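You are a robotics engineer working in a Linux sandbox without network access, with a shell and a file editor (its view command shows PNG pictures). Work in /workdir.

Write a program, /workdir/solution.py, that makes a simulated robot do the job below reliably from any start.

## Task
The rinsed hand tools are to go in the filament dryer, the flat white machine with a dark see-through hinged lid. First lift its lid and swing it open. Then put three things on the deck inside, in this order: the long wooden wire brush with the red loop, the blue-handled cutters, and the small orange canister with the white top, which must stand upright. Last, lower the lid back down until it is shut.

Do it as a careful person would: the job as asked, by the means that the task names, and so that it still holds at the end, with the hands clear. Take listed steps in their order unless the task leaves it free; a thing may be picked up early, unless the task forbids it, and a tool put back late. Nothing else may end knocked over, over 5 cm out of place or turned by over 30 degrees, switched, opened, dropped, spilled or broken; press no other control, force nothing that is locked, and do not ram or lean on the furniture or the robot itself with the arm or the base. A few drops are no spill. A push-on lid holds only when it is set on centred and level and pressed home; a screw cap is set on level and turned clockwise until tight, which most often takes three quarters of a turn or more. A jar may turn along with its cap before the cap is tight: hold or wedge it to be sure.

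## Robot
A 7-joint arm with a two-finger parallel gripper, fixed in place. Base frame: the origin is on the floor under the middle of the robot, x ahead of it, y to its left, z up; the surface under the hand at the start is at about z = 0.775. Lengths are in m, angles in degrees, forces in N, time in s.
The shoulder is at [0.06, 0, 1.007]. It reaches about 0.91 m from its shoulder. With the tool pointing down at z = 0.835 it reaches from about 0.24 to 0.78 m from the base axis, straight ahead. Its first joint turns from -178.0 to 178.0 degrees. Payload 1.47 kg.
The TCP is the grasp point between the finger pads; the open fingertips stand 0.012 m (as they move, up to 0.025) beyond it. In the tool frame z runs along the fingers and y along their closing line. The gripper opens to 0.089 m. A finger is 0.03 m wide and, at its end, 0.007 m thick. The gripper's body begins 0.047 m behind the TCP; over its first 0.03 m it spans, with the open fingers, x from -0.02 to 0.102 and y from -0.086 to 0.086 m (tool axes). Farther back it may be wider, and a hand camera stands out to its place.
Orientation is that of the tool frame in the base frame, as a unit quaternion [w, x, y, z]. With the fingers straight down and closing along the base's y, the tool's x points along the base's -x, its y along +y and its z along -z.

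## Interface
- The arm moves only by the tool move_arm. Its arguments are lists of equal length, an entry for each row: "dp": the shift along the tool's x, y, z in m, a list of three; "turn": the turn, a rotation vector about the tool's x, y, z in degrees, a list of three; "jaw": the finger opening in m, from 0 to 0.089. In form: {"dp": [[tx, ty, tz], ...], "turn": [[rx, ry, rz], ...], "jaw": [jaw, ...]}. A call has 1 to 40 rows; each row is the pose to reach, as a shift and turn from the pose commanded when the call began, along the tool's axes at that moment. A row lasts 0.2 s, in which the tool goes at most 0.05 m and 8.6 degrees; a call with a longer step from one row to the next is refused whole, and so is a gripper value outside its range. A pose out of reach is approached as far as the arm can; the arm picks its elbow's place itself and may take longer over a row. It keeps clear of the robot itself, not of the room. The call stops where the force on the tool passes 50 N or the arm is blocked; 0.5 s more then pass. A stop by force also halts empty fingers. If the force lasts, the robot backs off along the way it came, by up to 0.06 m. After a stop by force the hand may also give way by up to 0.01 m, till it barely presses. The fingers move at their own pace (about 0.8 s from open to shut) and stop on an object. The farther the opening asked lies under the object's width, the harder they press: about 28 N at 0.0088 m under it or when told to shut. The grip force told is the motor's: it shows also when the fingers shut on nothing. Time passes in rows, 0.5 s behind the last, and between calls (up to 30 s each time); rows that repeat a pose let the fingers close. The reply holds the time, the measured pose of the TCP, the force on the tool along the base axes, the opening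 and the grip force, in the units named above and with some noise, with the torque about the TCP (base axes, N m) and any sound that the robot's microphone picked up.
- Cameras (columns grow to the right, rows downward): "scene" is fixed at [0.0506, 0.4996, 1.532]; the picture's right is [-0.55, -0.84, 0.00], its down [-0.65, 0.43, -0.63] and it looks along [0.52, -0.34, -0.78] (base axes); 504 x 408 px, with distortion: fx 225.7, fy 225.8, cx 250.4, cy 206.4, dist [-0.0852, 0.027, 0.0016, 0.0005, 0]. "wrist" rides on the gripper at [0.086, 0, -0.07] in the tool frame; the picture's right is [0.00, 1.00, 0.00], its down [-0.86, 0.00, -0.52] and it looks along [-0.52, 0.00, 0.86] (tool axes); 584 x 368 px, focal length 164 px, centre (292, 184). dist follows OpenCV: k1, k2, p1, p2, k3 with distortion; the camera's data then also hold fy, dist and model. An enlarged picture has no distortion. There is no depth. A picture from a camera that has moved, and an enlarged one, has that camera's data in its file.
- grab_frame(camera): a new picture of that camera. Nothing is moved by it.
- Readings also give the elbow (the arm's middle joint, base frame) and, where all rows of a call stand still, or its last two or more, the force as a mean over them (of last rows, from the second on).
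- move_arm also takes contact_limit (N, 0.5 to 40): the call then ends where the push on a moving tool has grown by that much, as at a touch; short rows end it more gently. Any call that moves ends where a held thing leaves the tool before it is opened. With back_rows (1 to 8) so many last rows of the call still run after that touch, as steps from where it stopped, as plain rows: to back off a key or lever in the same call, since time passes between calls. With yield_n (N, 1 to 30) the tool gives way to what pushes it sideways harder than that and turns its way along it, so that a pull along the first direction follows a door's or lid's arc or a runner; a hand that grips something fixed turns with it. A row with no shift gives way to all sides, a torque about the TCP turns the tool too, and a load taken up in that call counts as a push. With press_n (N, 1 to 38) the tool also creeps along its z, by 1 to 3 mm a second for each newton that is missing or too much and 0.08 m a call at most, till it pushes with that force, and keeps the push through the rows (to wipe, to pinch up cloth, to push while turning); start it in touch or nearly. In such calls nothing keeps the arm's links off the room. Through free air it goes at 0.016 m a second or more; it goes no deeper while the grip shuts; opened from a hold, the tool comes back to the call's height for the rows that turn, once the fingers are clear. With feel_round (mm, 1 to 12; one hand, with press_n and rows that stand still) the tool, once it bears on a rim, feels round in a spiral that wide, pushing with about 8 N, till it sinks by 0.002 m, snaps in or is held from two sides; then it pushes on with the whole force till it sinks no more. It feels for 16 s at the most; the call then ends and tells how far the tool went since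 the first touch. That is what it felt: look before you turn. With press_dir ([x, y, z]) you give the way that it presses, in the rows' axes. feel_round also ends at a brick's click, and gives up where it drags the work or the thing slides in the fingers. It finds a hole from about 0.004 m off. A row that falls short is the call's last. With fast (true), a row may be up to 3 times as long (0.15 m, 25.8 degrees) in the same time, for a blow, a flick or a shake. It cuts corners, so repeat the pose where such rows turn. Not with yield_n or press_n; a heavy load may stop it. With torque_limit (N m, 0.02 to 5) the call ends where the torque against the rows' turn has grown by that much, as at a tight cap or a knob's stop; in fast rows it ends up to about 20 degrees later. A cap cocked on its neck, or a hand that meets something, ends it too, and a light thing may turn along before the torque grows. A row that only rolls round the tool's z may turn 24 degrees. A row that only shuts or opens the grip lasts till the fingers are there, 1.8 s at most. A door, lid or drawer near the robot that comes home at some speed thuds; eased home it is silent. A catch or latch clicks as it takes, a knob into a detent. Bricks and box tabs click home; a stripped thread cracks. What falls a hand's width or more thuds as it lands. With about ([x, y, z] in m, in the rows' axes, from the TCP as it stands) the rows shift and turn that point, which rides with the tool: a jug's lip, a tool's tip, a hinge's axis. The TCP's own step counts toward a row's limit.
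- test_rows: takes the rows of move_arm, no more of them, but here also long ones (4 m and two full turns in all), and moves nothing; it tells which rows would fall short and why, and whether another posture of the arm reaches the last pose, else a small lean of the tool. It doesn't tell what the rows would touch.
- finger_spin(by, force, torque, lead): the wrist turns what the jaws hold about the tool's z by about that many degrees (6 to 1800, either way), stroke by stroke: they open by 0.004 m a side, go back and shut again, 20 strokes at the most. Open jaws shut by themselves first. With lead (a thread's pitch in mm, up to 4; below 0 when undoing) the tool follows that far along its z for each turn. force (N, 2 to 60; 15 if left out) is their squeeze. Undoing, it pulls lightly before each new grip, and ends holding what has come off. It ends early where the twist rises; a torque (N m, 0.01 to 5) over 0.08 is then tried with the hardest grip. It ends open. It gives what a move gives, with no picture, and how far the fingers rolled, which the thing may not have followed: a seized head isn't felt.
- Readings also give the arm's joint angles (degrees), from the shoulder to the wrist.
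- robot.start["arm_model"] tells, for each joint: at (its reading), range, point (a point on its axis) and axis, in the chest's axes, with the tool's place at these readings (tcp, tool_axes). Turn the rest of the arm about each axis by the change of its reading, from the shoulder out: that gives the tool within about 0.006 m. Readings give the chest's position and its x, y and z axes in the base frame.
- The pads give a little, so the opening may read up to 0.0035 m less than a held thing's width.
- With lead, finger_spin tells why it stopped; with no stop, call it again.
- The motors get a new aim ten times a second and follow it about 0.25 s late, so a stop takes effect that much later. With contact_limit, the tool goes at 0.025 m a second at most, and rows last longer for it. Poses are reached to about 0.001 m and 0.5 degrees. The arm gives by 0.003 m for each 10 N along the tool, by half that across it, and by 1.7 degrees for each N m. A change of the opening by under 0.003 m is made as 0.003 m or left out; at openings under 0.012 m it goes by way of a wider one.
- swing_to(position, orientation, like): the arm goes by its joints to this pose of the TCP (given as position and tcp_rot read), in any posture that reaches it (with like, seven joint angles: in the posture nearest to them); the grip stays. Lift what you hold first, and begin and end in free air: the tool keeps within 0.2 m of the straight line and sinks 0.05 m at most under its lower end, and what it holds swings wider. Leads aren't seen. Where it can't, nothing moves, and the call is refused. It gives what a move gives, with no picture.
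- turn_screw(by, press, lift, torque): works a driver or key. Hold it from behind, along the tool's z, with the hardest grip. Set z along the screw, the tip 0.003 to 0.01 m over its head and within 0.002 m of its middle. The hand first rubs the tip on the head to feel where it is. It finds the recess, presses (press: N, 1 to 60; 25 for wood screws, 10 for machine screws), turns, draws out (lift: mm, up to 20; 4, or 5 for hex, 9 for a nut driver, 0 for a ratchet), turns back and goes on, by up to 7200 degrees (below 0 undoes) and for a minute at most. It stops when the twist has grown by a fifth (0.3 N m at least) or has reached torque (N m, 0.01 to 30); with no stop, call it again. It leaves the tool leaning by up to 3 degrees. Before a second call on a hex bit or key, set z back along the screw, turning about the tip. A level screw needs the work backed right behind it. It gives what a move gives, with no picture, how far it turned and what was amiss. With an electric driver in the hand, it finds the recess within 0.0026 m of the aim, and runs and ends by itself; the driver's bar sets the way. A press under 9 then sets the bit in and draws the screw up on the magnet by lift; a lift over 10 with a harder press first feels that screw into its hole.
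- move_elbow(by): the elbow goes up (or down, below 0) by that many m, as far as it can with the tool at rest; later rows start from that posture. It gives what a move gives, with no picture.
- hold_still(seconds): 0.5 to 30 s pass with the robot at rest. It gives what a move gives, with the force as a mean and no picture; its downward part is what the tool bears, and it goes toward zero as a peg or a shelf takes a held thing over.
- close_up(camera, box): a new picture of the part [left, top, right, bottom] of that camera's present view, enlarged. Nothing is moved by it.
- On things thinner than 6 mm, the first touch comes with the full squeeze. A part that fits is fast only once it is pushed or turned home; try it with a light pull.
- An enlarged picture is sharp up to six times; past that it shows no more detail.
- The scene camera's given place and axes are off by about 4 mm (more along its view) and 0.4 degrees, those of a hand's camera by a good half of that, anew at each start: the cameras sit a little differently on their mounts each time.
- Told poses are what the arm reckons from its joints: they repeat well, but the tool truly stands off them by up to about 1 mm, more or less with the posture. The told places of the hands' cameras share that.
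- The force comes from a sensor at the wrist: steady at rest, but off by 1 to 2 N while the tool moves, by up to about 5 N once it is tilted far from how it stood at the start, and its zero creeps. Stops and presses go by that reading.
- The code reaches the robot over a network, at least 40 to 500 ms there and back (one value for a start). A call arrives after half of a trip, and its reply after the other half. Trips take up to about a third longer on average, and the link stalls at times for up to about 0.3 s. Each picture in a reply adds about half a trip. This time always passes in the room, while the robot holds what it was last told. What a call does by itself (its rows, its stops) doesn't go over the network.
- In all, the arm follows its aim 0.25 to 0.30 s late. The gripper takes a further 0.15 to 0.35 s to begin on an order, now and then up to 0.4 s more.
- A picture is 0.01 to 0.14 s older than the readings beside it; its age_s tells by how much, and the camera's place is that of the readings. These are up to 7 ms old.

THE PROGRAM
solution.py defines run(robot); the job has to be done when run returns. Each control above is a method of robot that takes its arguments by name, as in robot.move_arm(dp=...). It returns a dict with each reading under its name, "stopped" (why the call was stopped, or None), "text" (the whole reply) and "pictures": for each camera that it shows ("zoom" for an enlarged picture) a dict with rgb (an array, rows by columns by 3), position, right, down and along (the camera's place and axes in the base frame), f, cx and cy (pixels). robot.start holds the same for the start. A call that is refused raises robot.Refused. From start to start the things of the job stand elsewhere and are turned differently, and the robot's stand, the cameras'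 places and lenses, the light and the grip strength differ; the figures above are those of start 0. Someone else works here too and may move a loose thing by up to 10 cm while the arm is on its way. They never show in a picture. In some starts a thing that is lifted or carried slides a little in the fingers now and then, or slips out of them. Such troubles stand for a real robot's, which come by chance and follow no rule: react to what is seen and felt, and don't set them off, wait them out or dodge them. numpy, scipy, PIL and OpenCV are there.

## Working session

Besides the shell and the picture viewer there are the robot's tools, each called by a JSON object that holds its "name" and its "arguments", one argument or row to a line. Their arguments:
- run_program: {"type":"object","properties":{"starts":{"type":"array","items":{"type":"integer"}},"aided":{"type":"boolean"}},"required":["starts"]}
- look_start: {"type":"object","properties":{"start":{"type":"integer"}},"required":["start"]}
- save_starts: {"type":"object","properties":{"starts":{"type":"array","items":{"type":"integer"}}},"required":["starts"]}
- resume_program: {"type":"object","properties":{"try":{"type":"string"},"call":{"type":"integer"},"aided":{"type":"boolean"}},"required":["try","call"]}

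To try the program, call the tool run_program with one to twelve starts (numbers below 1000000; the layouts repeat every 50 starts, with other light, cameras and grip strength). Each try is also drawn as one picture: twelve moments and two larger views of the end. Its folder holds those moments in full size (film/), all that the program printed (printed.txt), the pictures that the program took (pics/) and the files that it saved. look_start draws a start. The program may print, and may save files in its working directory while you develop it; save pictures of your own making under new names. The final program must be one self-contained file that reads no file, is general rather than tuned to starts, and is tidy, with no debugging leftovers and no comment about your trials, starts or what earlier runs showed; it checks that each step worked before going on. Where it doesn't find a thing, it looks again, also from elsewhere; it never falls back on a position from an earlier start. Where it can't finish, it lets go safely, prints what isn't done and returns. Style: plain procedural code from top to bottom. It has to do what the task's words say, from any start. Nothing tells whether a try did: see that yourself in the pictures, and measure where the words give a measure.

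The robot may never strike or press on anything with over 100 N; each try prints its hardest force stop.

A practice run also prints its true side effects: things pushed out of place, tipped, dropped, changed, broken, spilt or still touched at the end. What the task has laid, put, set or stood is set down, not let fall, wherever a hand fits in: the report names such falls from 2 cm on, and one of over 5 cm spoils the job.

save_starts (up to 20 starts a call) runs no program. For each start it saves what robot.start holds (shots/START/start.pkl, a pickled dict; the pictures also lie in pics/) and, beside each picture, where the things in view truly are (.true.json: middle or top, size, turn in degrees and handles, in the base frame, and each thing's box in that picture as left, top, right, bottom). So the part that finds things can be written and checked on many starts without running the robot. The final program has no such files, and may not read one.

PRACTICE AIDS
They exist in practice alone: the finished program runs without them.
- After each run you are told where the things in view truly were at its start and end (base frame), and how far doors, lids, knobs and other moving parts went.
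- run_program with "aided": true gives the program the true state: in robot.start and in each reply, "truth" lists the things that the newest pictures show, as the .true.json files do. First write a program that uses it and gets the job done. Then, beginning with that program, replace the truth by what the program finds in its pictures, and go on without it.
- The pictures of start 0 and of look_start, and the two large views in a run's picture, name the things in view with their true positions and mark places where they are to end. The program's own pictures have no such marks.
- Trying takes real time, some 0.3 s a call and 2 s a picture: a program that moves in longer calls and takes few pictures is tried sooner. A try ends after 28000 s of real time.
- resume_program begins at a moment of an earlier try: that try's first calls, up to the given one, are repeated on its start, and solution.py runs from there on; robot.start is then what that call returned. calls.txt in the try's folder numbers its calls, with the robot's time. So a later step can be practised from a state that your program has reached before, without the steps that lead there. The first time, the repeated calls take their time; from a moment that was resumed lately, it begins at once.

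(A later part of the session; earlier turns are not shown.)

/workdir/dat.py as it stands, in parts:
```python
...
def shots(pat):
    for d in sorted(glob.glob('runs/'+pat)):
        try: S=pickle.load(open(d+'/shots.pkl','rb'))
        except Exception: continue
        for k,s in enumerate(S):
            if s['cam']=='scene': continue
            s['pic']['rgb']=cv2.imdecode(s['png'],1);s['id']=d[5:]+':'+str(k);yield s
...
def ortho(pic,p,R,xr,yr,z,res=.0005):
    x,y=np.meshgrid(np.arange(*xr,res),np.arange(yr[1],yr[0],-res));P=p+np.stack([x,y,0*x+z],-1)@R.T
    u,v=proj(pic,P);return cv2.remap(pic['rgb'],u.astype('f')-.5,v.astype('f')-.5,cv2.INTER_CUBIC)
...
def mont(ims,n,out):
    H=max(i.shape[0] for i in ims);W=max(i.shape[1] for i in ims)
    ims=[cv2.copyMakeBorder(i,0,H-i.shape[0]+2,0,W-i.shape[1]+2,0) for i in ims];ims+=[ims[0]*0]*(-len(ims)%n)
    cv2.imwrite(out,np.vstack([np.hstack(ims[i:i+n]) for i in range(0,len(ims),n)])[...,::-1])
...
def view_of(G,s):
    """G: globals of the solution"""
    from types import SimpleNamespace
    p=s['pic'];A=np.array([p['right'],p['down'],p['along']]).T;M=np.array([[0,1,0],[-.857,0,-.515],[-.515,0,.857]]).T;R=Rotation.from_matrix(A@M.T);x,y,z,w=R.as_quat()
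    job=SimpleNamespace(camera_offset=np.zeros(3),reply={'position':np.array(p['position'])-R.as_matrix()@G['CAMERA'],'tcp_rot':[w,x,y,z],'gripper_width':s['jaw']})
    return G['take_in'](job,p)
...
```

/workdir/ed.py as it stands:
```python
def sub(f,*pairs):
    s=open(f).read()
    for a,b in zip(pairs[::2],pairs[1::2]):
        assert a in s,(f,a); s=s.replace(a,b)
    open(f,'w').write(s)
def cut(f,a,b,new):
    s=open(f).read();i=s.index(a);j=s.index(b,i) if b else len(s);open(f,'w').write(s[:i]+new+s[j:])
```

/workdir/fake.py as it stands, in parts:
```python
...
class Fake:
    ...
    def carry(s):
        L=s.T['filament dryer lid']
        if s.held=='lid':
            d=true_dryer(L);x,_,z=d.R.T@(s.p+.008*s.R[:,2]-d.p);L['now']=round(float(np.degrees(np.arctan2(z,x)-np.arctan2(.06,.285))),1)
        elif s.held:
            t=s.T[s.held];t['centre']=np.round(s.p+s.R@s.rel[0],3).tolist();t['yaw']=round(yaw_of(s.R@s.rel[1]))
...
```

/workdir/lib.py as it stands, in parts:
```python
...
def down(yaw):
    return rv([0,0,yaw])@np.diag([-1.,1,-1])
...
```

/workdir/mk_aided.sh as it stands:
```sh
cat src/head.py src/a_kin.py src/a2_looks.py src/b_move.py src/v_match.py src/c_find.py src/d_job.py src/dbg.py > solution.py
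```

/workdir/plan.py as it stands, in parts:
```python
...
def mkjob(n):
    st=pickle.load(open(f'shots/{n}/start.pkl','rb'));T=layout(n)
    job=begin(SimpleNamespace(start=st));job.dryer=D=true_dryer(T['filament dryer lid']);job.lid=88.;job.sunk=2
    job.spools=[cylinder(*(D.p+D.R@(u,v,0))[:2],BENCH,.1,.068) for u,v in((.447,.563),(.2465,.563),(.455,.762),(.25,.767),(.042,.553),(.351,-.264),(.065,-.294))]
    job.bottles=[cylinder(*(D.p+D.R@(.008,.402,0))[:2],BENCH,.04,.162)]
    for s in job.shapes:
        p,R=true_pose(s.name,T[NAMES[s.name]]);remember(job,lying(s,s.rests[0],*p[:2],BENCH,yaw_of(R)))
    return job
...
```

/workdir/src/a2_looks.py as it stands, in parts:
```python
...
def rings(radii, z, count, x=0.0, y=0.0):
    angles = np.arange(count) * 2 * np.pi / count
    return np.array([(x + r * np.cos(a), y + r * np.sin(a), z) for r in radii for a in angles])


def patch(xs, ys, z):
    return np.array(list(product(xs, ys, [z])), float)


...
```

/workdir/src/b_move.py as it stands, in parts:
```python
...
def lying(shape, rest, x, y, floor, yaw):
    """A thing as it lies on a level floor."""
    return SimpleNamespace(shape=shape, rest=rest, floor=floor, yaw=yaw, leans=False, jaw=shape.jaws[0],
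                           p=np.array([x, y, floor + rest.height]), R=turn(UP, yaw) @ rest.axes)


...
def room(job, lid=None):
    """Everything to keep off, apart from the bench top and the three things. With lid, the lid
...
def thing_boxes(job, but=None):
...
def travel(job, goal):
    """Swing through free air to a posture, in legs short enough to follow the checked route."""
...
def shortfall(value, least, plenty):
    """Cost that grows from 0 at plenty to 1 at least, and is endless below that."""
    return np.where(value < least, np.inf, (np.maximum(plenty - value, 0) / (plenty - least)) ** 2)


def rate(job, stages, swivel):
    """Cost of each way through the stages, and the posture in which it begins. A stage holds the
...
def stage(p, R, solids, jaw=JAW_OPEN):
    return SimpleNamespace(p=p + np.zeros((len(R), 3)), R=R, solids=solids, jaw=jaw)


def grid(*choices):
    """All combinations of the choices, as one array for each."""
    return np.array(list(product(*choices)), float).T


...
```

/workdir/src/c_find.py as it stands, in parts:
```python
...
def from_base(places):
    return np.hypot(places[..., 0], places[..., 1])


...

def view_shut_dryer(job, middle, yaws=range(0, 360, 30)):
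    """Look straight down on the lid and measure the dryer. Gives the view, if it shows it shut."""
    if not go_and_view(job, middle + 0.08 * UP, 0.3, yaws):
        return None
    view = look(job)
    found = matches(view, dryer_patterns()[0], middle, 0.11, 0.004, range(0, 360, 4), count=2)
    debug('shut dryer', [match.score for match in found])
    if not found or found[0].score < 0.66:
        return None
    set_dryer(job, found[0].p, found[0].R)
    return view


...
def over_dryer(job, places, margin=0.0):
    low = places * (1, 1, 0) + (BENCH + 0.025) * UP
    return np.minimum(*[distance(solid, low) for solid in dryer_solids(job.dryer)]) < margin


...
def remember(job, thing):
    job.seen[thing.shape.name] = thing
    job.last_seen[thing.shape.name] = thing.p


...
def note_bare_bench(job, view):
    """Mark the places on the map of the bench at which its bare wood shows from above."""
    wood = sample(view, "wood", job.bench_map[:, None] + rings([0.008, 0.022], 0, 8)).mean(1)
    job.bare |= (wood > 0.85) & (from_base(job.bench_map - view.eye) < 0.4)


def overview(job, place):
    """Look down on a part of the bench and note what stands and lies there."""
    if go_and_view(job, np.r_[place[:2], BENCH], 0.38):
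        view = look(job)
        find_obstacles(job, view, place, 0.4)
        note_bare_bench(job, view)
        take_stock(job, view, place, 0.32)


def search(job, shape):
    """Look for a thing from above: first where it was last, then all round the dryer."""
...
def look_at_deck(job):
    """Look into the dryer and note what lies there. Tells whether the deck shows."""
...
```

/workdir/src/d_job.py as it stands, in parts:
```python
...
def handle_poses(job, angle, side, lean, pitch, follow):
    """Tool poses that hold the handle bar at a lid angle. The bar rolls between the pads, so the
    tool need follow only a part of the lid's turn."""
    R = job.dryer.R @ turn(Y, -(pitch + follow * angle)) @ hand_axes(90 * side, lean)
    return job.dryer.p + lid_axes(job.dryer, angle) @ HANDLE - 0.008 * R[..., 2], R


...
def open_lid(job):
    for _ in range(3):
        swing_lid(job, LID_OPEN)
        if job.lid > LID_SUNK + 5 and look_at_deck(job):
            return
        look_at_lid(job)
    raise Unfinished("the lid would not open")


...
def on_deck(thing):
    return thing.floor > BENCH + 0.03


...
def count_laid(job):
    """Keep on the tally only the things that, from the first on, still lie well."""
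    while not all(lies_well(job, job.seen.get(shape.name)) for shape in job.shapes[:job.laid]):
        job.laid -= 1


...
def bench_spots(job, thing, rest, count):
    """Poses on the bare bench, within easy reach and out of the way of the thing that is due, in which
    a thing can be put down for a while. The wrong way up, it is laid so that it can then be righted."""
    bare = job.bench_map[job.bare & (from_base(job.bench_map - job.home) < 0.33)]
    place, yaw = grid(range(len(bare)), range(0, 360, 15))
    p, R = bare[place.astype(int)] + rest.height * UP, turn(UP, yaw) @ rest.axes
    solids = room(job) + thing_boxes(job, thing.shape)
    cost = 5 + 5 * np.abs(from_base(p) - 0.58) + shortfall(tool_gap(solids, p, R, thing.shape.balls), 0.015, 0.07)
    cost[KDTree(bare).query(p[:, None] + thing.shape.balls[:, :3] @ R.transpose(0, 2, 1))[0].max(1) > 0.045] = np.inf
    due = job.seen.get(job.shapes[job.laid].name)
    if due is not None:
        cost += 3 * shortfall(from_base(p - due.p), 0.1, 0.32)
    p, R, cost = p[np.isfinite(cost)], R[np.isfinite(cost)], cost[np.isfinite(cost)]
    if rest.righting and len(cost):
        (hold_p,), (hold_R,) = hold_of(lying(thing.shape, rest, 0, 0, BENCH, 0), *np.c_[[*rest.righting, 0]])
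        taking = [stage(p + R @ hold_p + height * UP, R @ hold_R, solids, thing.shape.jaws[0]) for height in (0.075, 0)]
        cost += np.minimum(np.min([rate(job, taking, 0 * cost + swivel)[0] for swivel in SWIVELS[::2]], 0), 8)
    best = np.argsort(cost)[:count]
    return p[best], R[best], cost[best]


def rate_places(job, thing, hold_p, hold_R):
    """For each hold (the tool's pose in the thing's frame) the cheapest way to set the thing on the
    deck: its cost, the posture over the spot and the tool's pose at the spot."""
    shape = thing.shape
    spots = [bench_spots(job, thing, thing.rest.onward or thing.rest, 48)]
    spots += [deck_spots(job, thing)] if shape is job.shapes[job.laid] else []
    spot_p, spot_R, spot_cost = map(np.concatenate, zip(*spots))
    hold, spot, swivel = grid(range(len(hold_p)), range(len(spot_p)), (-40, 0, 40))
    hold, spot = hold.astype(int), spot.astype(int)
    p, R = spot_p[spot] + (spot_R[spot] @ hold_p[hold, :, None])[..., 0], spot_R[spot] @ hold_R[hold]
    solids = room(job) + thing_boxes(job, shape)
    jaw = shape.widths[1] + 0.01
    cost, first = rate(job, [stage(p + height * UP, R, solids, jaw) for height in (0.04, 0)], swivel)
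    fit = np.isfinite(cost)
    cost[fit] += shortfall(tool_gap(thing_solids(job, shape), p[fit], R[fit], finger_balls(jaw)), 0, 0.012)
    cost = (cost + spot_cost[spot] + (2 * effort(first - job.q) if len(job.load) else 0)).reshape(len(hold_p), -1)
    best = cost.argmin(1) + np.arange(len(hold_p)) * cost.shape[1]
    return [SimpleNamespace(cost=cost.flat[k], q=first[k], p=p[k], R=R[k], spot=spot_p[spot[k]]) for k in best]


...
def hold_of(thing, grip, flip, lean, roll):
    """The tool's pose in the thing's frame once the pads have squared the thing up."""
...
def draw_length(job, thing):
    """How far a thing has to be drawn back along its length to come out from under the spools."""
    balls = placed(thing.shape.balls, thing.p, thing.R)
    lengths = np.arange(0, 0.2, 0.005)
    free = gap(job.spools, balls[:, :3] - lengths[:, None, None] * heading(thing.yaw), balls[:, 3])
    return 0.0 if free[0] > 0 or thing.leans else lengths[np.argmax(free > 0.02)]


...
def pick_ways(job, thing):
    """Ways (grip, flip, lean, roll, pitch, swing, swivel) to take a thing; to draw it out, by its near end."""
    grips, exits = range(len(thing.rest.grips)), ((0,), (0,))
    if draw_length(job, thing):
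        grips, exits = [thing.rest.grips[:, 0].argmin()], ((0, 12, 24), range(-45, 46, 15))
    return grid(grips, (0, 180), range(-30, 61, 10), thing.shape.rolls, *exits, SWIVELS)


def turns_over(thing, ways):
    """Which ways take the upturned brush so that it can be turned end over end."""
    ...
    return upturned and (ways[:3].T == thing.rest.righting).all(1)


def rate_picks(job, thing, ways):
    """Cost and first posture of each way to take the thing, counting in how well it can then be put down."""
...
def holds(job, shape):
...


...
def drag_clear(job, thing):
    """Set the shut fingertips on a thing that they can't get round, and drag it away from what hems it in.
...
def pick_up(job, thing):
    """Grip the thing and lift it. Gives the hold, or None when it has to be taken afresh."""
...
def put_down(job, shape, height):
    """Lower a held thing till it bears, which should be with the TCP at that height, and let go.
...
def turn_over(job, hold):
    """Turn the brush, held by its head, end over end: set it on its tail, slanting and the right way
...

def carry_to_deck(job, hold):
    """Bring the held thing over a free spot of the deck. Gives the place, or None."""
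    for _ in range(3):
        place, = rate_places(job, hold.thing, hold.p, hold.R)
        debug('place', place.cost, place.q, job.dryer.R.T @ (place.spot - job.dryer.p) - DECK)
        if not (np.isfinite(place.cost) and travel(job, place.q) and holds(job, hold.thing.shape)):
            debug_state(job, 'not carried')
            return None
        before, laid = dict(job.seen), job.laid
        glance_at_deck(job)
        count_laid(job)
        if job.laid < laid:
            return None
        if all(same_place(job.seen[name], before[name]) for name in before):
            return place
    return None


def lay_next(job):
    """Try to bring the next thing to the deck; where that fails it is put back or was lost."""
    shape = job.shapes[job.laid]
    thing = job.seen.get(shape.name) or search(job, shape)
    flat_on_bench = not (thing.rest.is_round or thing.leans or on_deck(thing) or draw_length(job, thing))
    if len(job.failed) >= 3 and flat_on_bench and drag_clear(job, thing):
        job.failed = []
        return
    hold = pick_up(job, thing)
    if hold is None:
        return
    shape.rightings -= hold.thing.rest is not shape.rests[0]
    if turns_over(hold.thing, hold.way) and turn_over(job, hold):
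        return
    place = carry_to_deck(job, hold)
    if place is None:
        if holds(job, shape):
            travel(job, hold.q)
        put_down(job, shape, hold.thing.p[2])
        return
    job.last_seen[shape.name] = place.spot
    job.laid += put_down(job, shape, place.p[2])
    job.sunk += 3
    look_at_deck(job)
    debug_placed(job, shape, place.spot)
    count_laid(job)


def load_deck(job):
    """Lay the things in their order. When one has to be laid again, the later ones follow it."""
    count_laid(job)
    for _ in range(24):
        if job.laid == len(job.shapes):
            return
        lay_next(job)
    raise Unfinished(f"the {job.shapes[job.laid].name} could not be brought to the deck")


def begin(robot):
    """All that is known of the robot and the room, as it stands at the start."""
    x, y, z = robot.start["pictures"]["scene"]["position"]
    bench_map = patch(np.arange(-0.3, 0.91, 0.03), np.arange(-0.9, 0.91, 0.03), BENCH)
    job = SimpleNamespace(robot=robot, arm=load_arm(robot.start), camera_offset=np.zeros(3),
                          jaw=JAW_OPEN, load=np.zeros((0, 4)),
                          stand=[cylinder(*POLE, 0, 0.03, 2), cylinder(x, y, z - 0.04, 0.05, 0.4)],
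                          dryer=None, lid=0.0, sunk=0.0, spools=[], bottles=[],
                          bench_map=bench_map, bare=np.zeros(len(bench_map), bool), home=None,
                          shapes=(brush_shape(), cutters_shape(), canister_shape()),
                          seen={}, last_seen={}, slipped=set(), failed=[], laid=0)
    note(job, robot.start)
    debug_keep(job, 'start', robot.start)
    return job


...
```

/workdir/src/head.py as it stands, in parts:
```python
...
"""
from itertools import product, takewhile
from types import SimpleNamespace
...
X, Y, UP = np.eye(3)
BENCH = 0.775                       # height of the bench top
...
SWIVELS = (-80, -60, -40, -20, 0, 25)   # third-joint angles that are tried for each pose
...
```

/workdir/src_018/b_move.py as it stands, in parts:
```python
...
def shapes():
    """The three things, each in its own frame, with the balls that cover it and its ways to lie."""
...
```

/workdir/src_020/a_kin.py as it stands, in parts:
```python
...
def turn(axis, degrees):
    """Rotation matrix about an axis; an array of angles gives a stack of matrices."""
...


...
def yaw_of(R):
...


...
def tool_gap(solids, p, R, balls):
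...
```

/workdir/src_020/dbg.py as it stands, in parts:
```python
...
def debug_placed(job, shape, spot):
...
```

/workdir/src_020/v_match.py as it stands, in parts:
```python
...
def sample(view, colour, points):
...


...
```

```bash
cd /workdir && python3 - <<'E' || exit
from ed import *
cut('src/d_job.py','    bare = job.bench_map[job.bare &','def rate_places','''    places = job.bench_map[from_base(job.bench_map - job.home) < 0.33]
    place, yaw = grid(range(len(places)), range(0, 360, 15))
    p, R = places[place.astype(int)] + rest.height * UP, turn(UP, yaw) @ rest.axes
    solids, balls = room(job) + thing_boxes(job, thing.shape), thing.shape.balls
    cost = 5 + 5 * np.abs(from_base(p) - 0.58) + shortfall(tool_gap(solids, p, R, balls), 0.015, 0.07)
    points = p[:, None] + balls[:, :3] @ R.transpose(0, 2, 1)
    cost += shortfall(-KDTree(job.bench_map[job.bare, :2]).query(points[..., :2])[0].max(1), -0.04, -0.022)
    due = job.seen.get(job.shapes[job.laid].name)
    if due is not None and due.shape is not thing.shape:
        cost += 3 * shortfall(from_base(p - due.p), 0.1, 0.32)
    best = np.argsort(cost)[:1500]
    p, R, cost = p[best], R[best], cost[best]
    if rest.righting:
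        (hold_p,), (hold_R,) = hold_of(lying(thing.shape, rest, 0, 0, BENCH, 0), *np.c_[[*rest.righting, 0]])
        taking = [stage(p + R @ hold_p + height * UP, R @ hold_R, solids, thing.shape.jaws[0]) for height in (0.075, 0)]
        cost += np.minimum(np.min([rate(job, taking, np.full(len(p), swivel))[0] for swivel in SWIVELS[::2]], 0), 8)
    best = np.argsort(cost)[:count]
    return p[best], R[best], cost[best]


''')
sub('src/d_job.py','''the cheapest way to set the thing on the
    deck: its cost, the posture over the spot and the tool's pose at the spot."""''','''the cheapest way to set the thing down, on the
    deck if it is due and the hold allows: its cost, the posture over the spot and the tool's pose there."""''')
cut('src/d_job.py','def carry_to_deck','    for _ in range(3)','''def carry(job, hold):
    """Bring the held thing over the spot where it is best set down. Gives the place, or None."""
''')
cut('src/d_job.py','def lay_next','def load_deck','''def in_the_way(job, thing):
    """The thing on the bench, if any, without which this one is much easier to take."""
    def cost_without(*others):
        cleared = copy(job)
        cleared.seen = {name: kept for name, kept in job.seen.items() if all(kept is not other for other in others)}
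        return min(rate_picks(cleared, thing, pick_ways(job, thing))[0].min(), 20)

    near = [other for other in job.seen.values()
            if other is not thing and not on_deck(other) and np.linalg.norm(other.p - thing.p) < 0.3]
    if not near or not job.clearings or cost_without() < cost_without(*near) + 1:
        return None
    job.clearings -= 1
    return min(near, key=lambda other: cost_without(other) + np.linalg.norm(other.p - thing.p))


def lay_next(job):
    """Try to bring the thing that is due to the deck, or do what has to be done first."""
    for shape in job.shapes[job.laid:]:
        if shape.name not in job.seen:
            search(job, shape)
    thing = job.seen[job.shapes[job.laid].name]
    if draw_length(job, thing) or len(job.failed) >= 2:
        thing = in_the_way(job, thing) or thing
    flat_on_bench = not (thing.rest.is_round or thing.leans or on_deck(thing) or draw_length(job, thing))
    if len(job.failed) >= 3 and flat_on_bench and drag_clear(job, thing):
        job.failed = []
        return
    shape, hold = thing.shape, pick_up(job, thing)
    if hold is None:
        return
    shape.rightings -= hold.thing.rest is not shape.rests[0]
    if turns_over(hold.thing, hold.way) and turn_over(job, hold):
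        return
    place = carry(job, hold)
    if place is None:
        if holds(job, shape):
            travel(job, hold.q)
        put_down(job, shape, hold.thing.p[2])
        return
    job.last_seen[shape.name] = place.spot
    arrived = put_down(job, shape, place.p[2])
    if over_dryer(job, place.spot):
        job.laid += arrived
        job.sunk += 3
        look_at_deck(job)
        debug_placed(job, shape, place.spot)
        count_laid(job)


''')
sub('src/d_job.py','failed=[], laid=0','failed=[], clearings=4, laid=0')
sub('src/head.py','from itertools','from copy import copy\nfrom itertools')
sub('x4.py','carry_to_deck','carry');sub('x5.py','carry_to_deck','carry')
sub('plan.py','    return job\n','''    L=(job.bench_map-D.p)@D.R;job.bare=(L[:,0]>-.03)&(L[:,0]<.55)&(L[:,1]>.15)&(L[:,1]<.46);job.home=np.mean([t.p for t in job.seen.values()],0)
    return job
''')
E
sh mk_aided.sh; cat > p3.py <<'E'
from plan import *
for n in map(int,sys.argv[1:]):
    job=mkjob(n);b=job.seen['brush'];D=job.dryer;o=f'{n:2d} '+' '.join(str((D.R.T@(job.seen[k].p-D.p))[:2].round(2)) for k in('cutters','canister'));t=time.time()
    while (x:=in_the_way(job,b)):
        w,c=best(job,x);pl,=rate_places(job,x,*hold_of(x,*w[:4,None]))
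        Rt=pl.R@hold_of(x,*w[:4,None])[1][0].T
        y=lying(x.shape,x.rest,*pl.spot[:2],BENCH,yaw_of(Rt));remember(job,y)
        o+=f' | {x.shape.name} {w.astype(int)} c{c:.1f} -> {(D.R.T@(y.p-D.p))[:2].round(2)}'
    w,c=best(job,b);print(o,'| brush',w.astype(int),f'{c:.1f} {time.time()-t:.0f}s',flush=True)
E
(OMP_NUM_THREADS=1 python3 p3.py 0 3 8 9 14 17 18 > /tmp/a.txt &  OMP_NUM_THREADS=1 python3 p3.py 30 31 32 35 29 4 > /tmp/b.txt; wait); cat /tmp/a.txt /tmp/b.txt
python3 - <<'E'
from refind import *
ims=[]
for run in ('021_start82','021_start78','021_start80','021_start50','021_start20','021_start76'):
    job=SimpleNamespace(bench_map=patch(np.arange(-0.3, 0.91, 0.03), np.arange(-0.9, 0.91, 0.03), BENCH));job.bare=np.zeros(len(job.bench_map),bool)
    for s in shots(run):
        if s['tag']=='look_at_deck':break
        if s['tag'] in('overview','view_shut_dryer'): note_bare_bench(job,view_of(G,s));last=s
        if s['tag']=='overview' and 'o' not in vars(job):job.o=s
    s=job.o;p,R=last['dryer'];xr,yr=(-.2,.75),(-.2,.7);im=ortho(s['pic'],p*(1,1,0),R,xr,yr,BENCH,.0025)
    for q in (job.bench_map[job.bare]-p)@R: cv2.circle(im,(int((q[0]-xr[0])/.0025),int((yr[1]-q[1])/.0025)),2,(0,0,255),-1)
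    ims.append(im)
mont(ims,3,'v/bare.png')
E
```

```text
 0 [0.25 0.29] [0.42 0.26] | brush [  2   0  40 -10   0   0 -80] 5.8 4s
 3 [0.19 0.21] [0.34 0.28] | brush [  2   0  30 -10   0 -30 -40] 5.8 4s
 8 [0.12 0.24] [0.25 0.3 ] | brush [  2   0  40  -5  12   0 -80] 5.5 5s
 9 [0.23 0.32] [0.48 0.22] | brush [  2   0  40   0  12   0 -80] 5.3 6s
14 [0.17 0.35] [0.35 0.3 ] | canister [  2   0  30   0   0   0 -40] c5.8 -> [0.14 0.2 ] | brush [  2   0  40 -10   0   0 -80] 5.6 11s
17 [0.3  0.26] [0.15 0.36] | cutters [ 0  0 10  0  0  0  0] c5.4 -> [0.21 0.22] | brush [  2   0  20  -5   0   0 -60] 4.5 18s
18 [0.09 0.26] [0.28 0.33] | brush [  2   0  10 -10  12  15 -60] 5.3 8s
30 [0.34 0.32] [0.18 0.27] | cutters [  0   0  20   0   0   0 -20] c5.9 -> [0.08 0.22] | brush [  2   0  30 -10   0   0 -60] 5.1 12s
31 [0.18 0.31] [0.25 0.37] | canister [ 14 180  20   0   0   0   0] c5.5 -> [0.16 0.19] | brush [  2   0  30 -10   0   0 -60] 5.0 12s
32 [0.27 0.25] [0.34 0.33] | canister [  7   0  20   0   0   0 -20] c5.8 -> [0.13 0.27] | cutters [  3 180   0   0   0   0   0] c5.5 -> [0.23 0.2 ] | brush [  2   0  20  -5   0   0 -60] 4.5 25s
35 [0.18 0.25] [0.3  0.26] | canister [  7 180 -10   0   0   0 -20] c6.0 -> [0.1  0.37] | brush [  2   0  30  -5   0   0 -80] 5.1 12s
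29 [0.21 0.31] [0.46 0.32] | brush [  2   0  20  -5   0   0 -60] 5.0 7s
 4 [0.45 0.21] [0.23 0.4 ] | brush [ 2  0 10  0  0  0  0] 4.0 19s
```

View /workdir/v/bare.png

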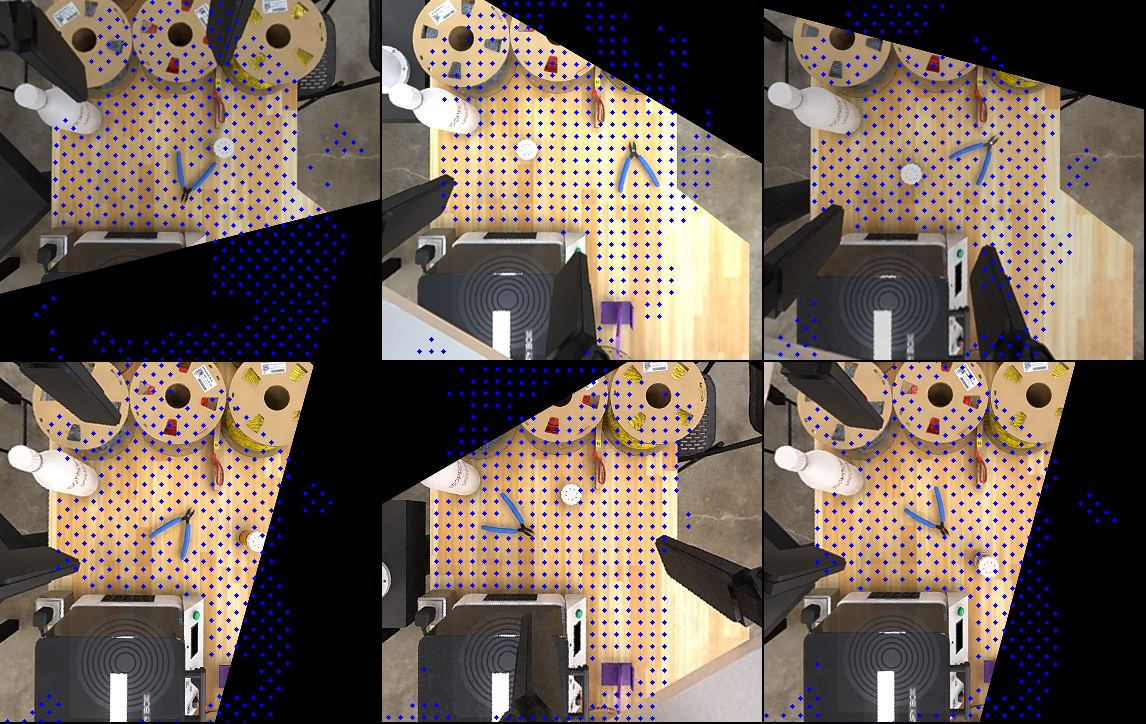

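```bash
cd /workdir && python3 - <<'E' || exit
from ed import *
sub('src/c_find.py','''    wood = sample(view, "wood", job.bench_map[:, None] + rings([0.008, 0.022], 0, 8)).mean(1)
''','''    points = job.bench_map[:, None] + rings([0.008, 0.022], 0, 8)
    wood = (sample(view, "wood", points) - sample(view, "pale", points)).mean(1)
''')
E
sh mk_aided.sh
```

```text
(no output)
```

{"name": "run_program", "arguments": {
  "starts": [82,64,80,81,85,67,68,132],
  "aided": true
}}

```text
start 82: the program ran to its end; ended at 399 s after 202 calls; force stops 0; side effects: none; picture: runs/023_start82/film.png
truly, at the start (base frame, m): filament dryer lid middle [0.466, 0.268, 0.888], turned to -0.0 degrees (shut 0.0, open 100.0); brass brush middle [0.269, 0.755, 0.788], turned 45.0 degrees; flush cutters middle [0.364, 0.529, 0.78], turned -152.0 degrees; spent desiccant canister middle [0.376, 0.644, 0.801], turned -152.0 degrees; filament dryer plug middle [0.269, 0.212, 0.83], turned 39.0 degrees
truly, at the end (base frame, m): filament dryer lid middle [0.466, 0.268, 0.888], turned to -0.0 degrees (shut 0.0, open 100.0); filament dryer middle [0.477, 0.279, 0.808], turned 135.0 degrees; filament dryer heat dial middle [0.6, 0.352, 0.824], turned to 0.0 degrees (shut 0.0, open 120.0); filament dryer power switch middle [0.646, 0.315, 0.822], turned to -0.0 degrees (shut 0.0, open 44.0); filament dryer plug middle [0.269, 0.212, 0.83], turned 39.0 degrees; untrimmed phone stand middle [0.7, 0.389, 0.815], turned 135.0 degrees; filament dryer cord middle [0.373, 0.108, 0.79]; isopropyl bottle cap middle [0.093, 0.463, 0.928], turned 136.0 degrees
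truly, parts that move: filament dryer lid turns from 0 (shut) to 100 (open) degrees: -0 at the start, -0 to 89.2 on the way, -0 at the end; filament dryer heat dial turns from 0 (shut) to 120 (open) degrees: 0 at the start, 0 to 0 on the way, 0 at the end; winder take up turntable turns from 0 (shut) to 360 (open) degrees: -0 at the start, -0 to -0 on the way, -0 at the end; spool winder crank turns from 0 (shut) to 360 (open) degrees: -0 at the start, -0 to -0 on the way, -0 at the end; filament dryer power switch turns from 0 (shut) to 44 (open) degrees: -0 at the start, -0 to -0 on the way, -0 at the end; flush cutters handle turns from 0 (shut) to 19 (open) degrees: -0 at the start, -0 to -0 on the way, -0 at the end; winder supply turntable turns from 0 (shut) to 360 (open) degrees: 0 at the start, 0 to 0 on the way, 0 at the end; filament dryer start button slides from 0 (shut) to 4 (open) mm: -0 at the start, -0 to -0 on the way, -0 at the end
Done: the three things are in the dryer and its lid is shut.

start 64: the program ran to its end; ended at 418 s after 203 calls; force stops 0; side effects: none; picture: runs/023_start64/film.png
truly, at the start (base frame, m): filament dryer lid middle [0.502, 0.304, 0.888], turned to -0.0 degrees (shut 0.0, open 100.0); brass brush middle [0.304, 0.79, 0.788], turned 45.0 degrees; flush cutters middle [0.285, 0.556, 0.78], turned -64.0 degrees; spent desiccant canister middle [0.437, 0.67, 0.801], turned -9.0 degrees
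truly, at the end (base frame, m): filament dryer lid middle [0.502, 0.304, 0.888], turned to -0.0 degrees (shut 0.0, open 100.0); filament dryer middle [0.512, 0.315, 0.808], turned 135.0 degrees; filament dryer heat dial middle [0.635, 0.387, 0.824], turned to 0.0 degrees (shut 0.0, open 120.0); filament dryer power switch middle [0.682, 0.35, 0.822], turned to -0.0 degrees (shut 0.0, open 44.0); empty spool middle [0.66, 0.047, 0.836], turned 55.0 degrees; filament dryer cord middle [0.408, 0.144, 0.79]; filament dryer plug middle [0.304, 0.247, 0.83], turned 39.0 degrees; untrimmed phone stand middle [0.735, 0.424, 0.815], turned 135.0 degrees; winder take up turntable middle [0.66, 0.047, 0.8], turned to -0.0 degrees (shut 0.0, open 360.0); purple filament spool middle [0.842, 0.269, 0.808], turned 45.0 degrees; spool winder crank middle [0.872, 0.094, 0.894], turned to -0.0 degrees (shut 0.0, open 360.0)
truly, parts that move: filament dryer lid turns from 0 (shut) to 100 (open) degrees: -0 at the start, -0 to 89.5 on the way, -0 at the end; winder take up turntable turns from 0 (shut) to 360 (open) degrees: -0 at the start, -0 to -0 on the way, -0 at the end; spool winder crank turns from 0 (shut) to 360 (open) degrees: -0 at the start, -0 to -0 on the way, -0 at the end; filament dryer heat dial turns from 0 (shut) to 120 (open) degrees: 0 at the start, 0 to 0 on the way, 0 at the end; filament dryer power switch turns from 0 (shut) to 44 (open) degrees: -0 at the start, -0 to -0 on the way, -0 at the end; flush cutters handle turns from 0 (shut) to 19 (open) degrees: -0 at the start, -0 to -0 on the way, -0 at the end; filament dryer start button slides from 0 (shut) to 4 (open) mm: -0 at the start, -0 to -0 on the way, -0 at the end
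Done: the three things are in the dryer and its lid is shut.

start 80: the program ran to its end; ended at 1275 s after 617 calls; force stops 0; side effects: spent desiccant tipped; picture: runs/023_start80/film.png
truly, at the start (base frame, m): filament dryer lid middle [0.339, -0.466, 0.888], turned to -0.0 degrees (shut 0.0, open 100.0); brass brush middle [0.825, -0.268, 0.788], turned -45.0 degrees; flush cutters middle [0.708, -0.409, 0.78], turned -88.0 degrees; spent desiccant canister middle [0.562, -0.303, 0.801], turned 81.0 degrees; isopropyl bottle cap middle [0.534, -0.092, 0.928], turned 46.0 degrees; filament dryer plug middle [0.283, -0.269, 0.83], turned -51.0 degrees
truly, at the end (base frame, m): filament dryer lid middle [0.21, -0.337, 0.972], turned to 85.6 degrees (shut 0.0, open 100.0); brass brush middle [0.348, -0.459, 0.839], turned 91.0 degrees; filament dryer deck top [0.337, -0.464, 0.829], turned 45.0 degrees; flush cutters middle [0.377, -0.536, 0.832], turned -61.0 degrees; spent desiccant canister middle [0.593, -0.296, 0.801], turned -162.0 degrees; isopropyl bottle middle [0.534, -0.092, 0.854], turned 46.0 degrees; isopropyl bottle cap middle [0.534, -0.092, 0.928], turned 46.0 degrees; filament dryer start button middle [0.515, -0.503, 0.819], slid to -0.0 (shut 0.0, open 0.004); red filament spool middle [0.813, -0.139, 0.808], turned -57.0 degrees; grey filament spool middle [0.662, -0.006, 0.808], turned -55.0 degrees; filament dryer middle [0.35, -0.477, 0.81], turned 45.0 degrees; filament dryer plug middle [0.283, -0.269, 0.83], turned -51.0 degrees; filament dryer heat dial middle [0.423, -0.6, 0.823], turned to 0.0 degrees (shut 0.0, open 120.0); yellow filament spool middle [0.956, -0.286, 0.808], turned -84.0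 degrees; filament dryer cord middle [0.179, -0.372, 0.792]; untrimmed phone stand middle [0.46, -0.7, 0.815], turned 45.0 degrees
truly, parts that move: filament dryer lid turns from 0 (shut) to 100 (open) degrees: -0 at the start, -0 to 89.2 on the way, 85.6 at the end; filament dryer start button slides from 0 (shut) to 4 (open) mm: -0 at the start, -0 to -0 on the way, -0 at the end; filament dryer heat dial turns from 0 (shut) to 120 (open) degrees: 0 at the start, 0 to 0 on the way, 0 at the end; filament dryer power switch turns from 0 (shut) to 44 (open) degrees: -0 at the start, -0 to -0 on the way, -0 at the end; winder take up turntable turns from 0 (shut) to 360 (open) degrees: -0 at the start, -0 to -0 on the way, -0 at the end; spool winder crank turns from 0 (shut) to 360 (open) degrees: -0 at the start, -0 to -0 on the way, -0 at the end; flush cutters handle turns from 0 (shut) to 19 (open) degrees: -0 at the start, -0 to -0 on the way, -0 at the end
Not done (the canister could not be brought to the deck): canister not laid, lid not shut

start 81: the program ran to its end; ended at 374 s after 168 calls; force stops 0; side effects: none; picture: runs/023_start81/film.png
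truly, at the start (base frame, m): filament dryer lid middle [0.537, 0.268, 0.888], turned to -0.0 degrees (shut 0.0, open 100.0); brass brush middle [0.339, 0.755, 0.788], turned 45.0 degrees; flush cutters middle [0.366, 0.508, 0.78], turned -46.0 degrees; spent desiccant canister middle [0.353, 0.613, 0.801], turned -112.0 degrees
truly, at the end (base frame, m): filament dryer lid middle [0.537, 0.267, 0.888], turned to -0.0 degrees (shut 0.0, open 100.0); filament dryer middle [0.548, 0.278, 0.808], turned 135.0 degrees; filament dryer heat dial middle [0.67, 0.352, 0.824], turned to 0.0 degrees (shut 0.0, open 120.0); filament dryer plug middle [0.339, 0.212, 0.83], turned 39.0 degrees; filament dryer power switch middle [0.717, 0.315, 0.822], turned to -0.0 degrees (shut 0.0, open 44.0); filament dryer cord middle [0.444, 0.108, 0.79]; isopropyl bottle cap middle [0.163, 0.463, 0.928], turned 136.0 degrees; untrimmed phone stand middle [0.771, 0.389, 0.815], turned 135.0 degrees
truly, parts that move: filament dryer lid turns from 0 (shut) to 100 (open) degrees: -0 at the start, -0 to 89.4 on the way, -0 at the end; filament dryer heat dial turns from 0 (shut) to 120 (open) degrees: 0 at the start, 0 to 0 on the way, 0 at the end; winder take up turntable turns from 0 (shut) to 360 (open) degrees: -0 at the start, -0 to -0 on the way, -0 at the end; spool winder crank turns from 0 (shut) to 360 (open) degrees: -0 at the start, -0 to -0 on the way, -0 at the end; filament dryer power switch turns from 0 (shut) to 44 (open) degrees: -0 at the start, -0 to -0 on the way, -0 at the end; flush cutters handle turns from 0 (shut) to 19 (open) degrees: -0 at the start, -0 to -0 on the way, -0 at the end; filament dryer start button slides from 0 (shut) to 4 (open) mm: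 -0 at the start, -0 to -0 on the way, -0 at the end
Done: the three things are in the dryer and its lid is shut.

start 85: the program ran to its end; ended at 354 s after 165 calls; force stops 0; side effects: none; picture: runs/023_start85/film.png
truly, at the start (base frame, m): filament dryer lid middle [0.431, 0.304, 0.888], turned to -0.0 degrees (shut 0.0, open 100.0); brass brush middle [0.233, 0.79, 0.788], turned 45.0 degrees; flush cutters middle [0.281, 0.49, 0.78], turned -88.0 degrees; spent desiccant canister middle [0.361, 0.601, 0.801], turned -178.0 degrees; isopropyl bottle cap middle [0.057, 0.498, 0.928], turned 136.0 degrees
truly, at the end (base frame, m): filament dryer lid middle [0.431, 0.304, 0.888], turned to -0.0 degrees (shut 0.0, open 100.0); filament dryer middle [0.442, 0.315, 0.808], turned 135.0 degrees; filament dryer heat dial middle [0.565, 0.387, 0.824], turned to 0.0 degrees (shut 0.0, open 120.0); filament dryer power switch middle [0.611, 0.35, 0.822], turned to -0.0 degrees (shut 0.0, open 44.0); filament dryer plug middle [0.233, 0.247, 0.83], turned 39.0 degrees; untrimmed phone stand middle [0.665, 0.424, 0.815], turned 135.0 degrees; filament dryer cord middle [0.337, 0.144, 0.79]; isopropyl bottle cap middle [0.057, 0.498, 0.928], turned 136.0 degrees
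truly, parts that move: filament dryer lid turns from 0 (shut) to 100 (open) degrees: -0 at the start, -0 to 89.3 on the way, -0 at the end; filament dryer heat dial turns from 0 (shut) to 120 (open) degrees: 0 at the start, 0 to 0 on the way, 0 at the end; winder take up turntable turns from 0 (shut) to 360 (open) degrees: -0 at the start, -0 to -0 on the way, -0 at the end; spool winder crank turns from 0 (shut) to 360 (open) degrees: -0 at the start, -0 to -0 on the way, -0 at the end; filament dryer power switch turns from 0 (shut) to 44 (open) degrees: -0 at the start, -0 to -0 on the way, -0 at the end; flush cutters handle turns from 0 (shut) to 19 (open) degrees: -0 at the start, -0 to -0 on the way, -0 at the end; filament dryer start button slides from 0 (shut) to 4 (open) mm: -0 at the start, -0 to -0 on the way, -0 at the end
Done: the three things are in the dryer and its lid is shut.

start 67: the program ran to its end; ended at 305 s after 164 calls; force stops 0; side effects: none; picture: runs/023_start67/film.png
truly, at the start (base frame, m): filament dryer lid middle [0.466, 0.268, 0.888], turned to -0.0 degrees (shut 0.0, open 100.0); brass brush middle [0.269, 0.755, 0.788], turned 45.0 degrees; flush cutters middle [0.42, 0.566, 0.78], turned -13.0 degrees; spent desiccant canister middle [0.22, 0.532, 0.801], turned 57.0 degrees; filament dryer plug middle [0.269, 0.212, 0.83], turned 39.0 degrees; filament dryer cord middle [0.372, 0.108, 0.79]
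truly, at the end (base frame, m): filament dryer lid middle [0.466, 0.269, 0.888], turned to -0.0 degrees (shut 0.0, open 100.0); filament dryer middle [0.477, 0.279, 0.808], turned 135.0 degrees; filament dryer heat dial middle [0.6, 0.352, 0.824], turned to 0.0 degrees (shut 0.0, open 120.0); filament dryer power switch middle [0.646, 0.315, 0.822], turned to -0.0 degrees (shut 0.0, open 44.0); empty spool middle [0.625, 0.011, 0.836], turned 55.0 degrees; filament dryer cord middle [0.372, 0.108, 0.79]; filament dryer plug middle [0.269, 0.212, 0.83], turned 39.0 degrees; untrimmed phone stand middle [0.7, 0.389, 0.815], turned 135.0 degrees; winder take up turntable middle [0.625, 0.011, 0.8], turned to -0.0 degrees (shut 0.0, open 360.0); purple filament spool middle [0.806, 0.233, 0.808], turned 45.0 degrees; spool winder crank middle [0.836, 0.058, 0.894], turned to -0.0 degrees (shut 0.0, open 360.0)
truly, parts that move: filament dryer lid turns from 0 (shut) to 100 (open) degrees: -0 at the start, -0 to 89.6 on the way, -0 at the end; filament dryer heat dial turns from 0 (shut) to 120 (open) degrees: 0 at the start, 0 to 0 on the way, 0 at the end; winder take up turntable turns from 0 (shut) to 360 (open) degrees: -0 at the start, -0 to -0 on the way, -0 at the end; spool winder crank turns from 0 (shut) to 360 (open) degrees: -0 at the start, -0 to -0 on the way, -0 at the end; filament dryer power switch turns from 0 (shut) to 44 (open) degrees: -0 at the start, -0 to -0 on the way, -0 at the end; flush cutters handle turns from 0 (shut) to 19 (open) degrees: -0 at the start, -0 to -0 on the way, -0 at the end; filament dryer start button slides from 0 (shut) to 4 (open) mm: -0 at the start, -0 to -0 on the way, -0 at the end
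Done: the three things are in the dryer and its lid is shut.

start 68: the program ran to its end; ended at 338 s after 151 calls; force stops 0; side effects: none; picture: runs/023_start68/film.png
truly, at the start (base frame, m): filament dryer lid middle [0.502, 0.233, 0.888], turned to -0.0 degrees (shut 0.0, open 100.0); brass brush middle [0.304, 0.719, 0.788], turned 45.0 degrees; flush cutters middle [0.269, 0.393, 0.78], turned 148.0 degrees; spent desiccant canister middle [0.372, 0.57, 0.801], turned -107.0 degrees; isopropyl bottle cap middle [0.128, 0.428, 0.928], turned 136.0 degrees; isopropyl bottle middle [0.128, 0.428, 0.854], turned 136.0 degrees; filament dryer plug middle [0.304, 0.177, 0.83], turned 39.0 degrees
truly, at the end (base frame, m): filament dryer lid middle [0.502, 0.233, 0.888], turned to -0.0 degrees (shut 0.0, open 100.0); filament dryer middle [0.512, 0.244, 0.808], turned 135.0 degrees; filament dryer heat dial middle [0.635, 0.316, 0.824], turned to 0.0 degrees (shut 0.0, open 120.0); filament dryer power switch middle [0.682, 0.28, 0.822], turned to -0.0 degrees (shut 0.0, open 44.0); filament dryer plug middle [0.304, 0.177, 0.83], turned 39.0 degrees; untrimmed phone stand middle [0.735, 0.354, 0.815], turned 135.0 degrees; filament dryer cord middle [0.408, 0.073, 0.79]; isopropyl bottle cap middle [0.128, 0.428, 0.928], turned 136.0 degrees
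truly, parts that move: filament dryer lid turns from 0 (shut) to 100 (open) degrees: -0 at the start, -0 to 88.8 on the way, -0 at the end; flush cutters handle turns from 0 (shut) to 19 (open) degrees: -0 at the start, -0 to -0 on the way, -0 at the end; filament dryer heat dial turns from 0 (shut) to 120 (open) degrees: 0 at the start, 0 to 0 on the way, 0 at the end; winder take up turntable turns from 0 (shut) to 360 (open) degrees: -0 at the start, -0 to -0 on the way, -0 at the end; spool winder crank turns from 0 (shut) to 360 (open) degrees: -0 at the start, -0 to -0 on the way, -0 at the end; filament dryer power switch turns from 0 (shut) to 44 (open) degrees: -0 at the start, -0 to -0 on the way, -0 at the end; filament dryer start button slides from 0 (shut) to 4 (open) mm: -0 at the start, -0 to -0 on the way, -0 at the end
Done: the three things are in the dryer and its lid is shut.

start 132: the program ran to its end; ended at 403 s after 184 calls; force stops 0; side effects: none; picture: runs/023_start132/film.png
truly, at the start (base frame, m): filament dryer lid middle [0.466, 0.268, 0.888], turned to -0.0 degrees (shut 0.0, open 100.0); brass brush middle [0.269, 0.755, 0.788], turned 45.0 degrees; flush cutters middle [0.364, 0.529, 0.78], turned -152.0 degrees; spent desiccant canister middle [0.376, 0.644, 0.801], turned -152.0 degrees; isopropyl bottle cap middle [0.093, 0.463, 0.928], turned 136.0 degrees
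truly, at the end (base frame, m): filament dryer lid middle [0.466, 0.269, 0.888], turned to -0.0 degrees (shut 0.0, open 100.0); filament dryer middle [0.477, 0.279, 0.808], turned 135.0 degrees; filament dryer heat dial middle [0.6, 0.352, 0.824], turned to 0.0 degrees (shut 0.0, open 120.0); filament dryer power switch middle [0.646, 0.315, 0.822], turned to -0.0 degrees (shut 0.0, open 44.0); filament dryer plug middle [0.269, 0.212, 0.83], turned 39.0 degrees; untrimmed phone stand middle [0.7, 0.389, 0.815], turned 135.0 degrees; filament dryer cord middle [0.372, 0.108, 0.79]; isopropyl bottle cap middle [0.093, 0.463, 0.928], turned 136.0 degrees
truly, parts that move: filament dryer lid turns from 0 (shut) to 100 (open) degrees: -0 at the start, -0 to 89.2 on the way, -0 at the end; filament dryer heat dial turns from 0 (shut) to 120 (open) degrees: 0 at the start, 0 to 0 on the way, 0 at the end; winder take up turntable turns from 0 (shut) to 360 (open) degrees: -0 at the start, -0 to -0 on the way, -0 at the end; spool winder crank turns from 0 (shut) to 360 (open) degrees: -0 at the start, -0 to -0 on the way, -0 at the end; filament dryer power switch turns from 0 (shut) to 44 (open) degrees: -0 at the start, -0 to -0 on the way, -0 at the end; flush cutters handle turns from 0 (shut) to 19 (open) degrees: -0 at the start, -0 to -0 on the way, -0 at the end; filament dryer start button slides from 0 (shut) to 4 (open) mm: -0 at the start, -0 to -0 on the way, -0 at the end
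Done: the three things are in the dryer and its lid is shut.
```

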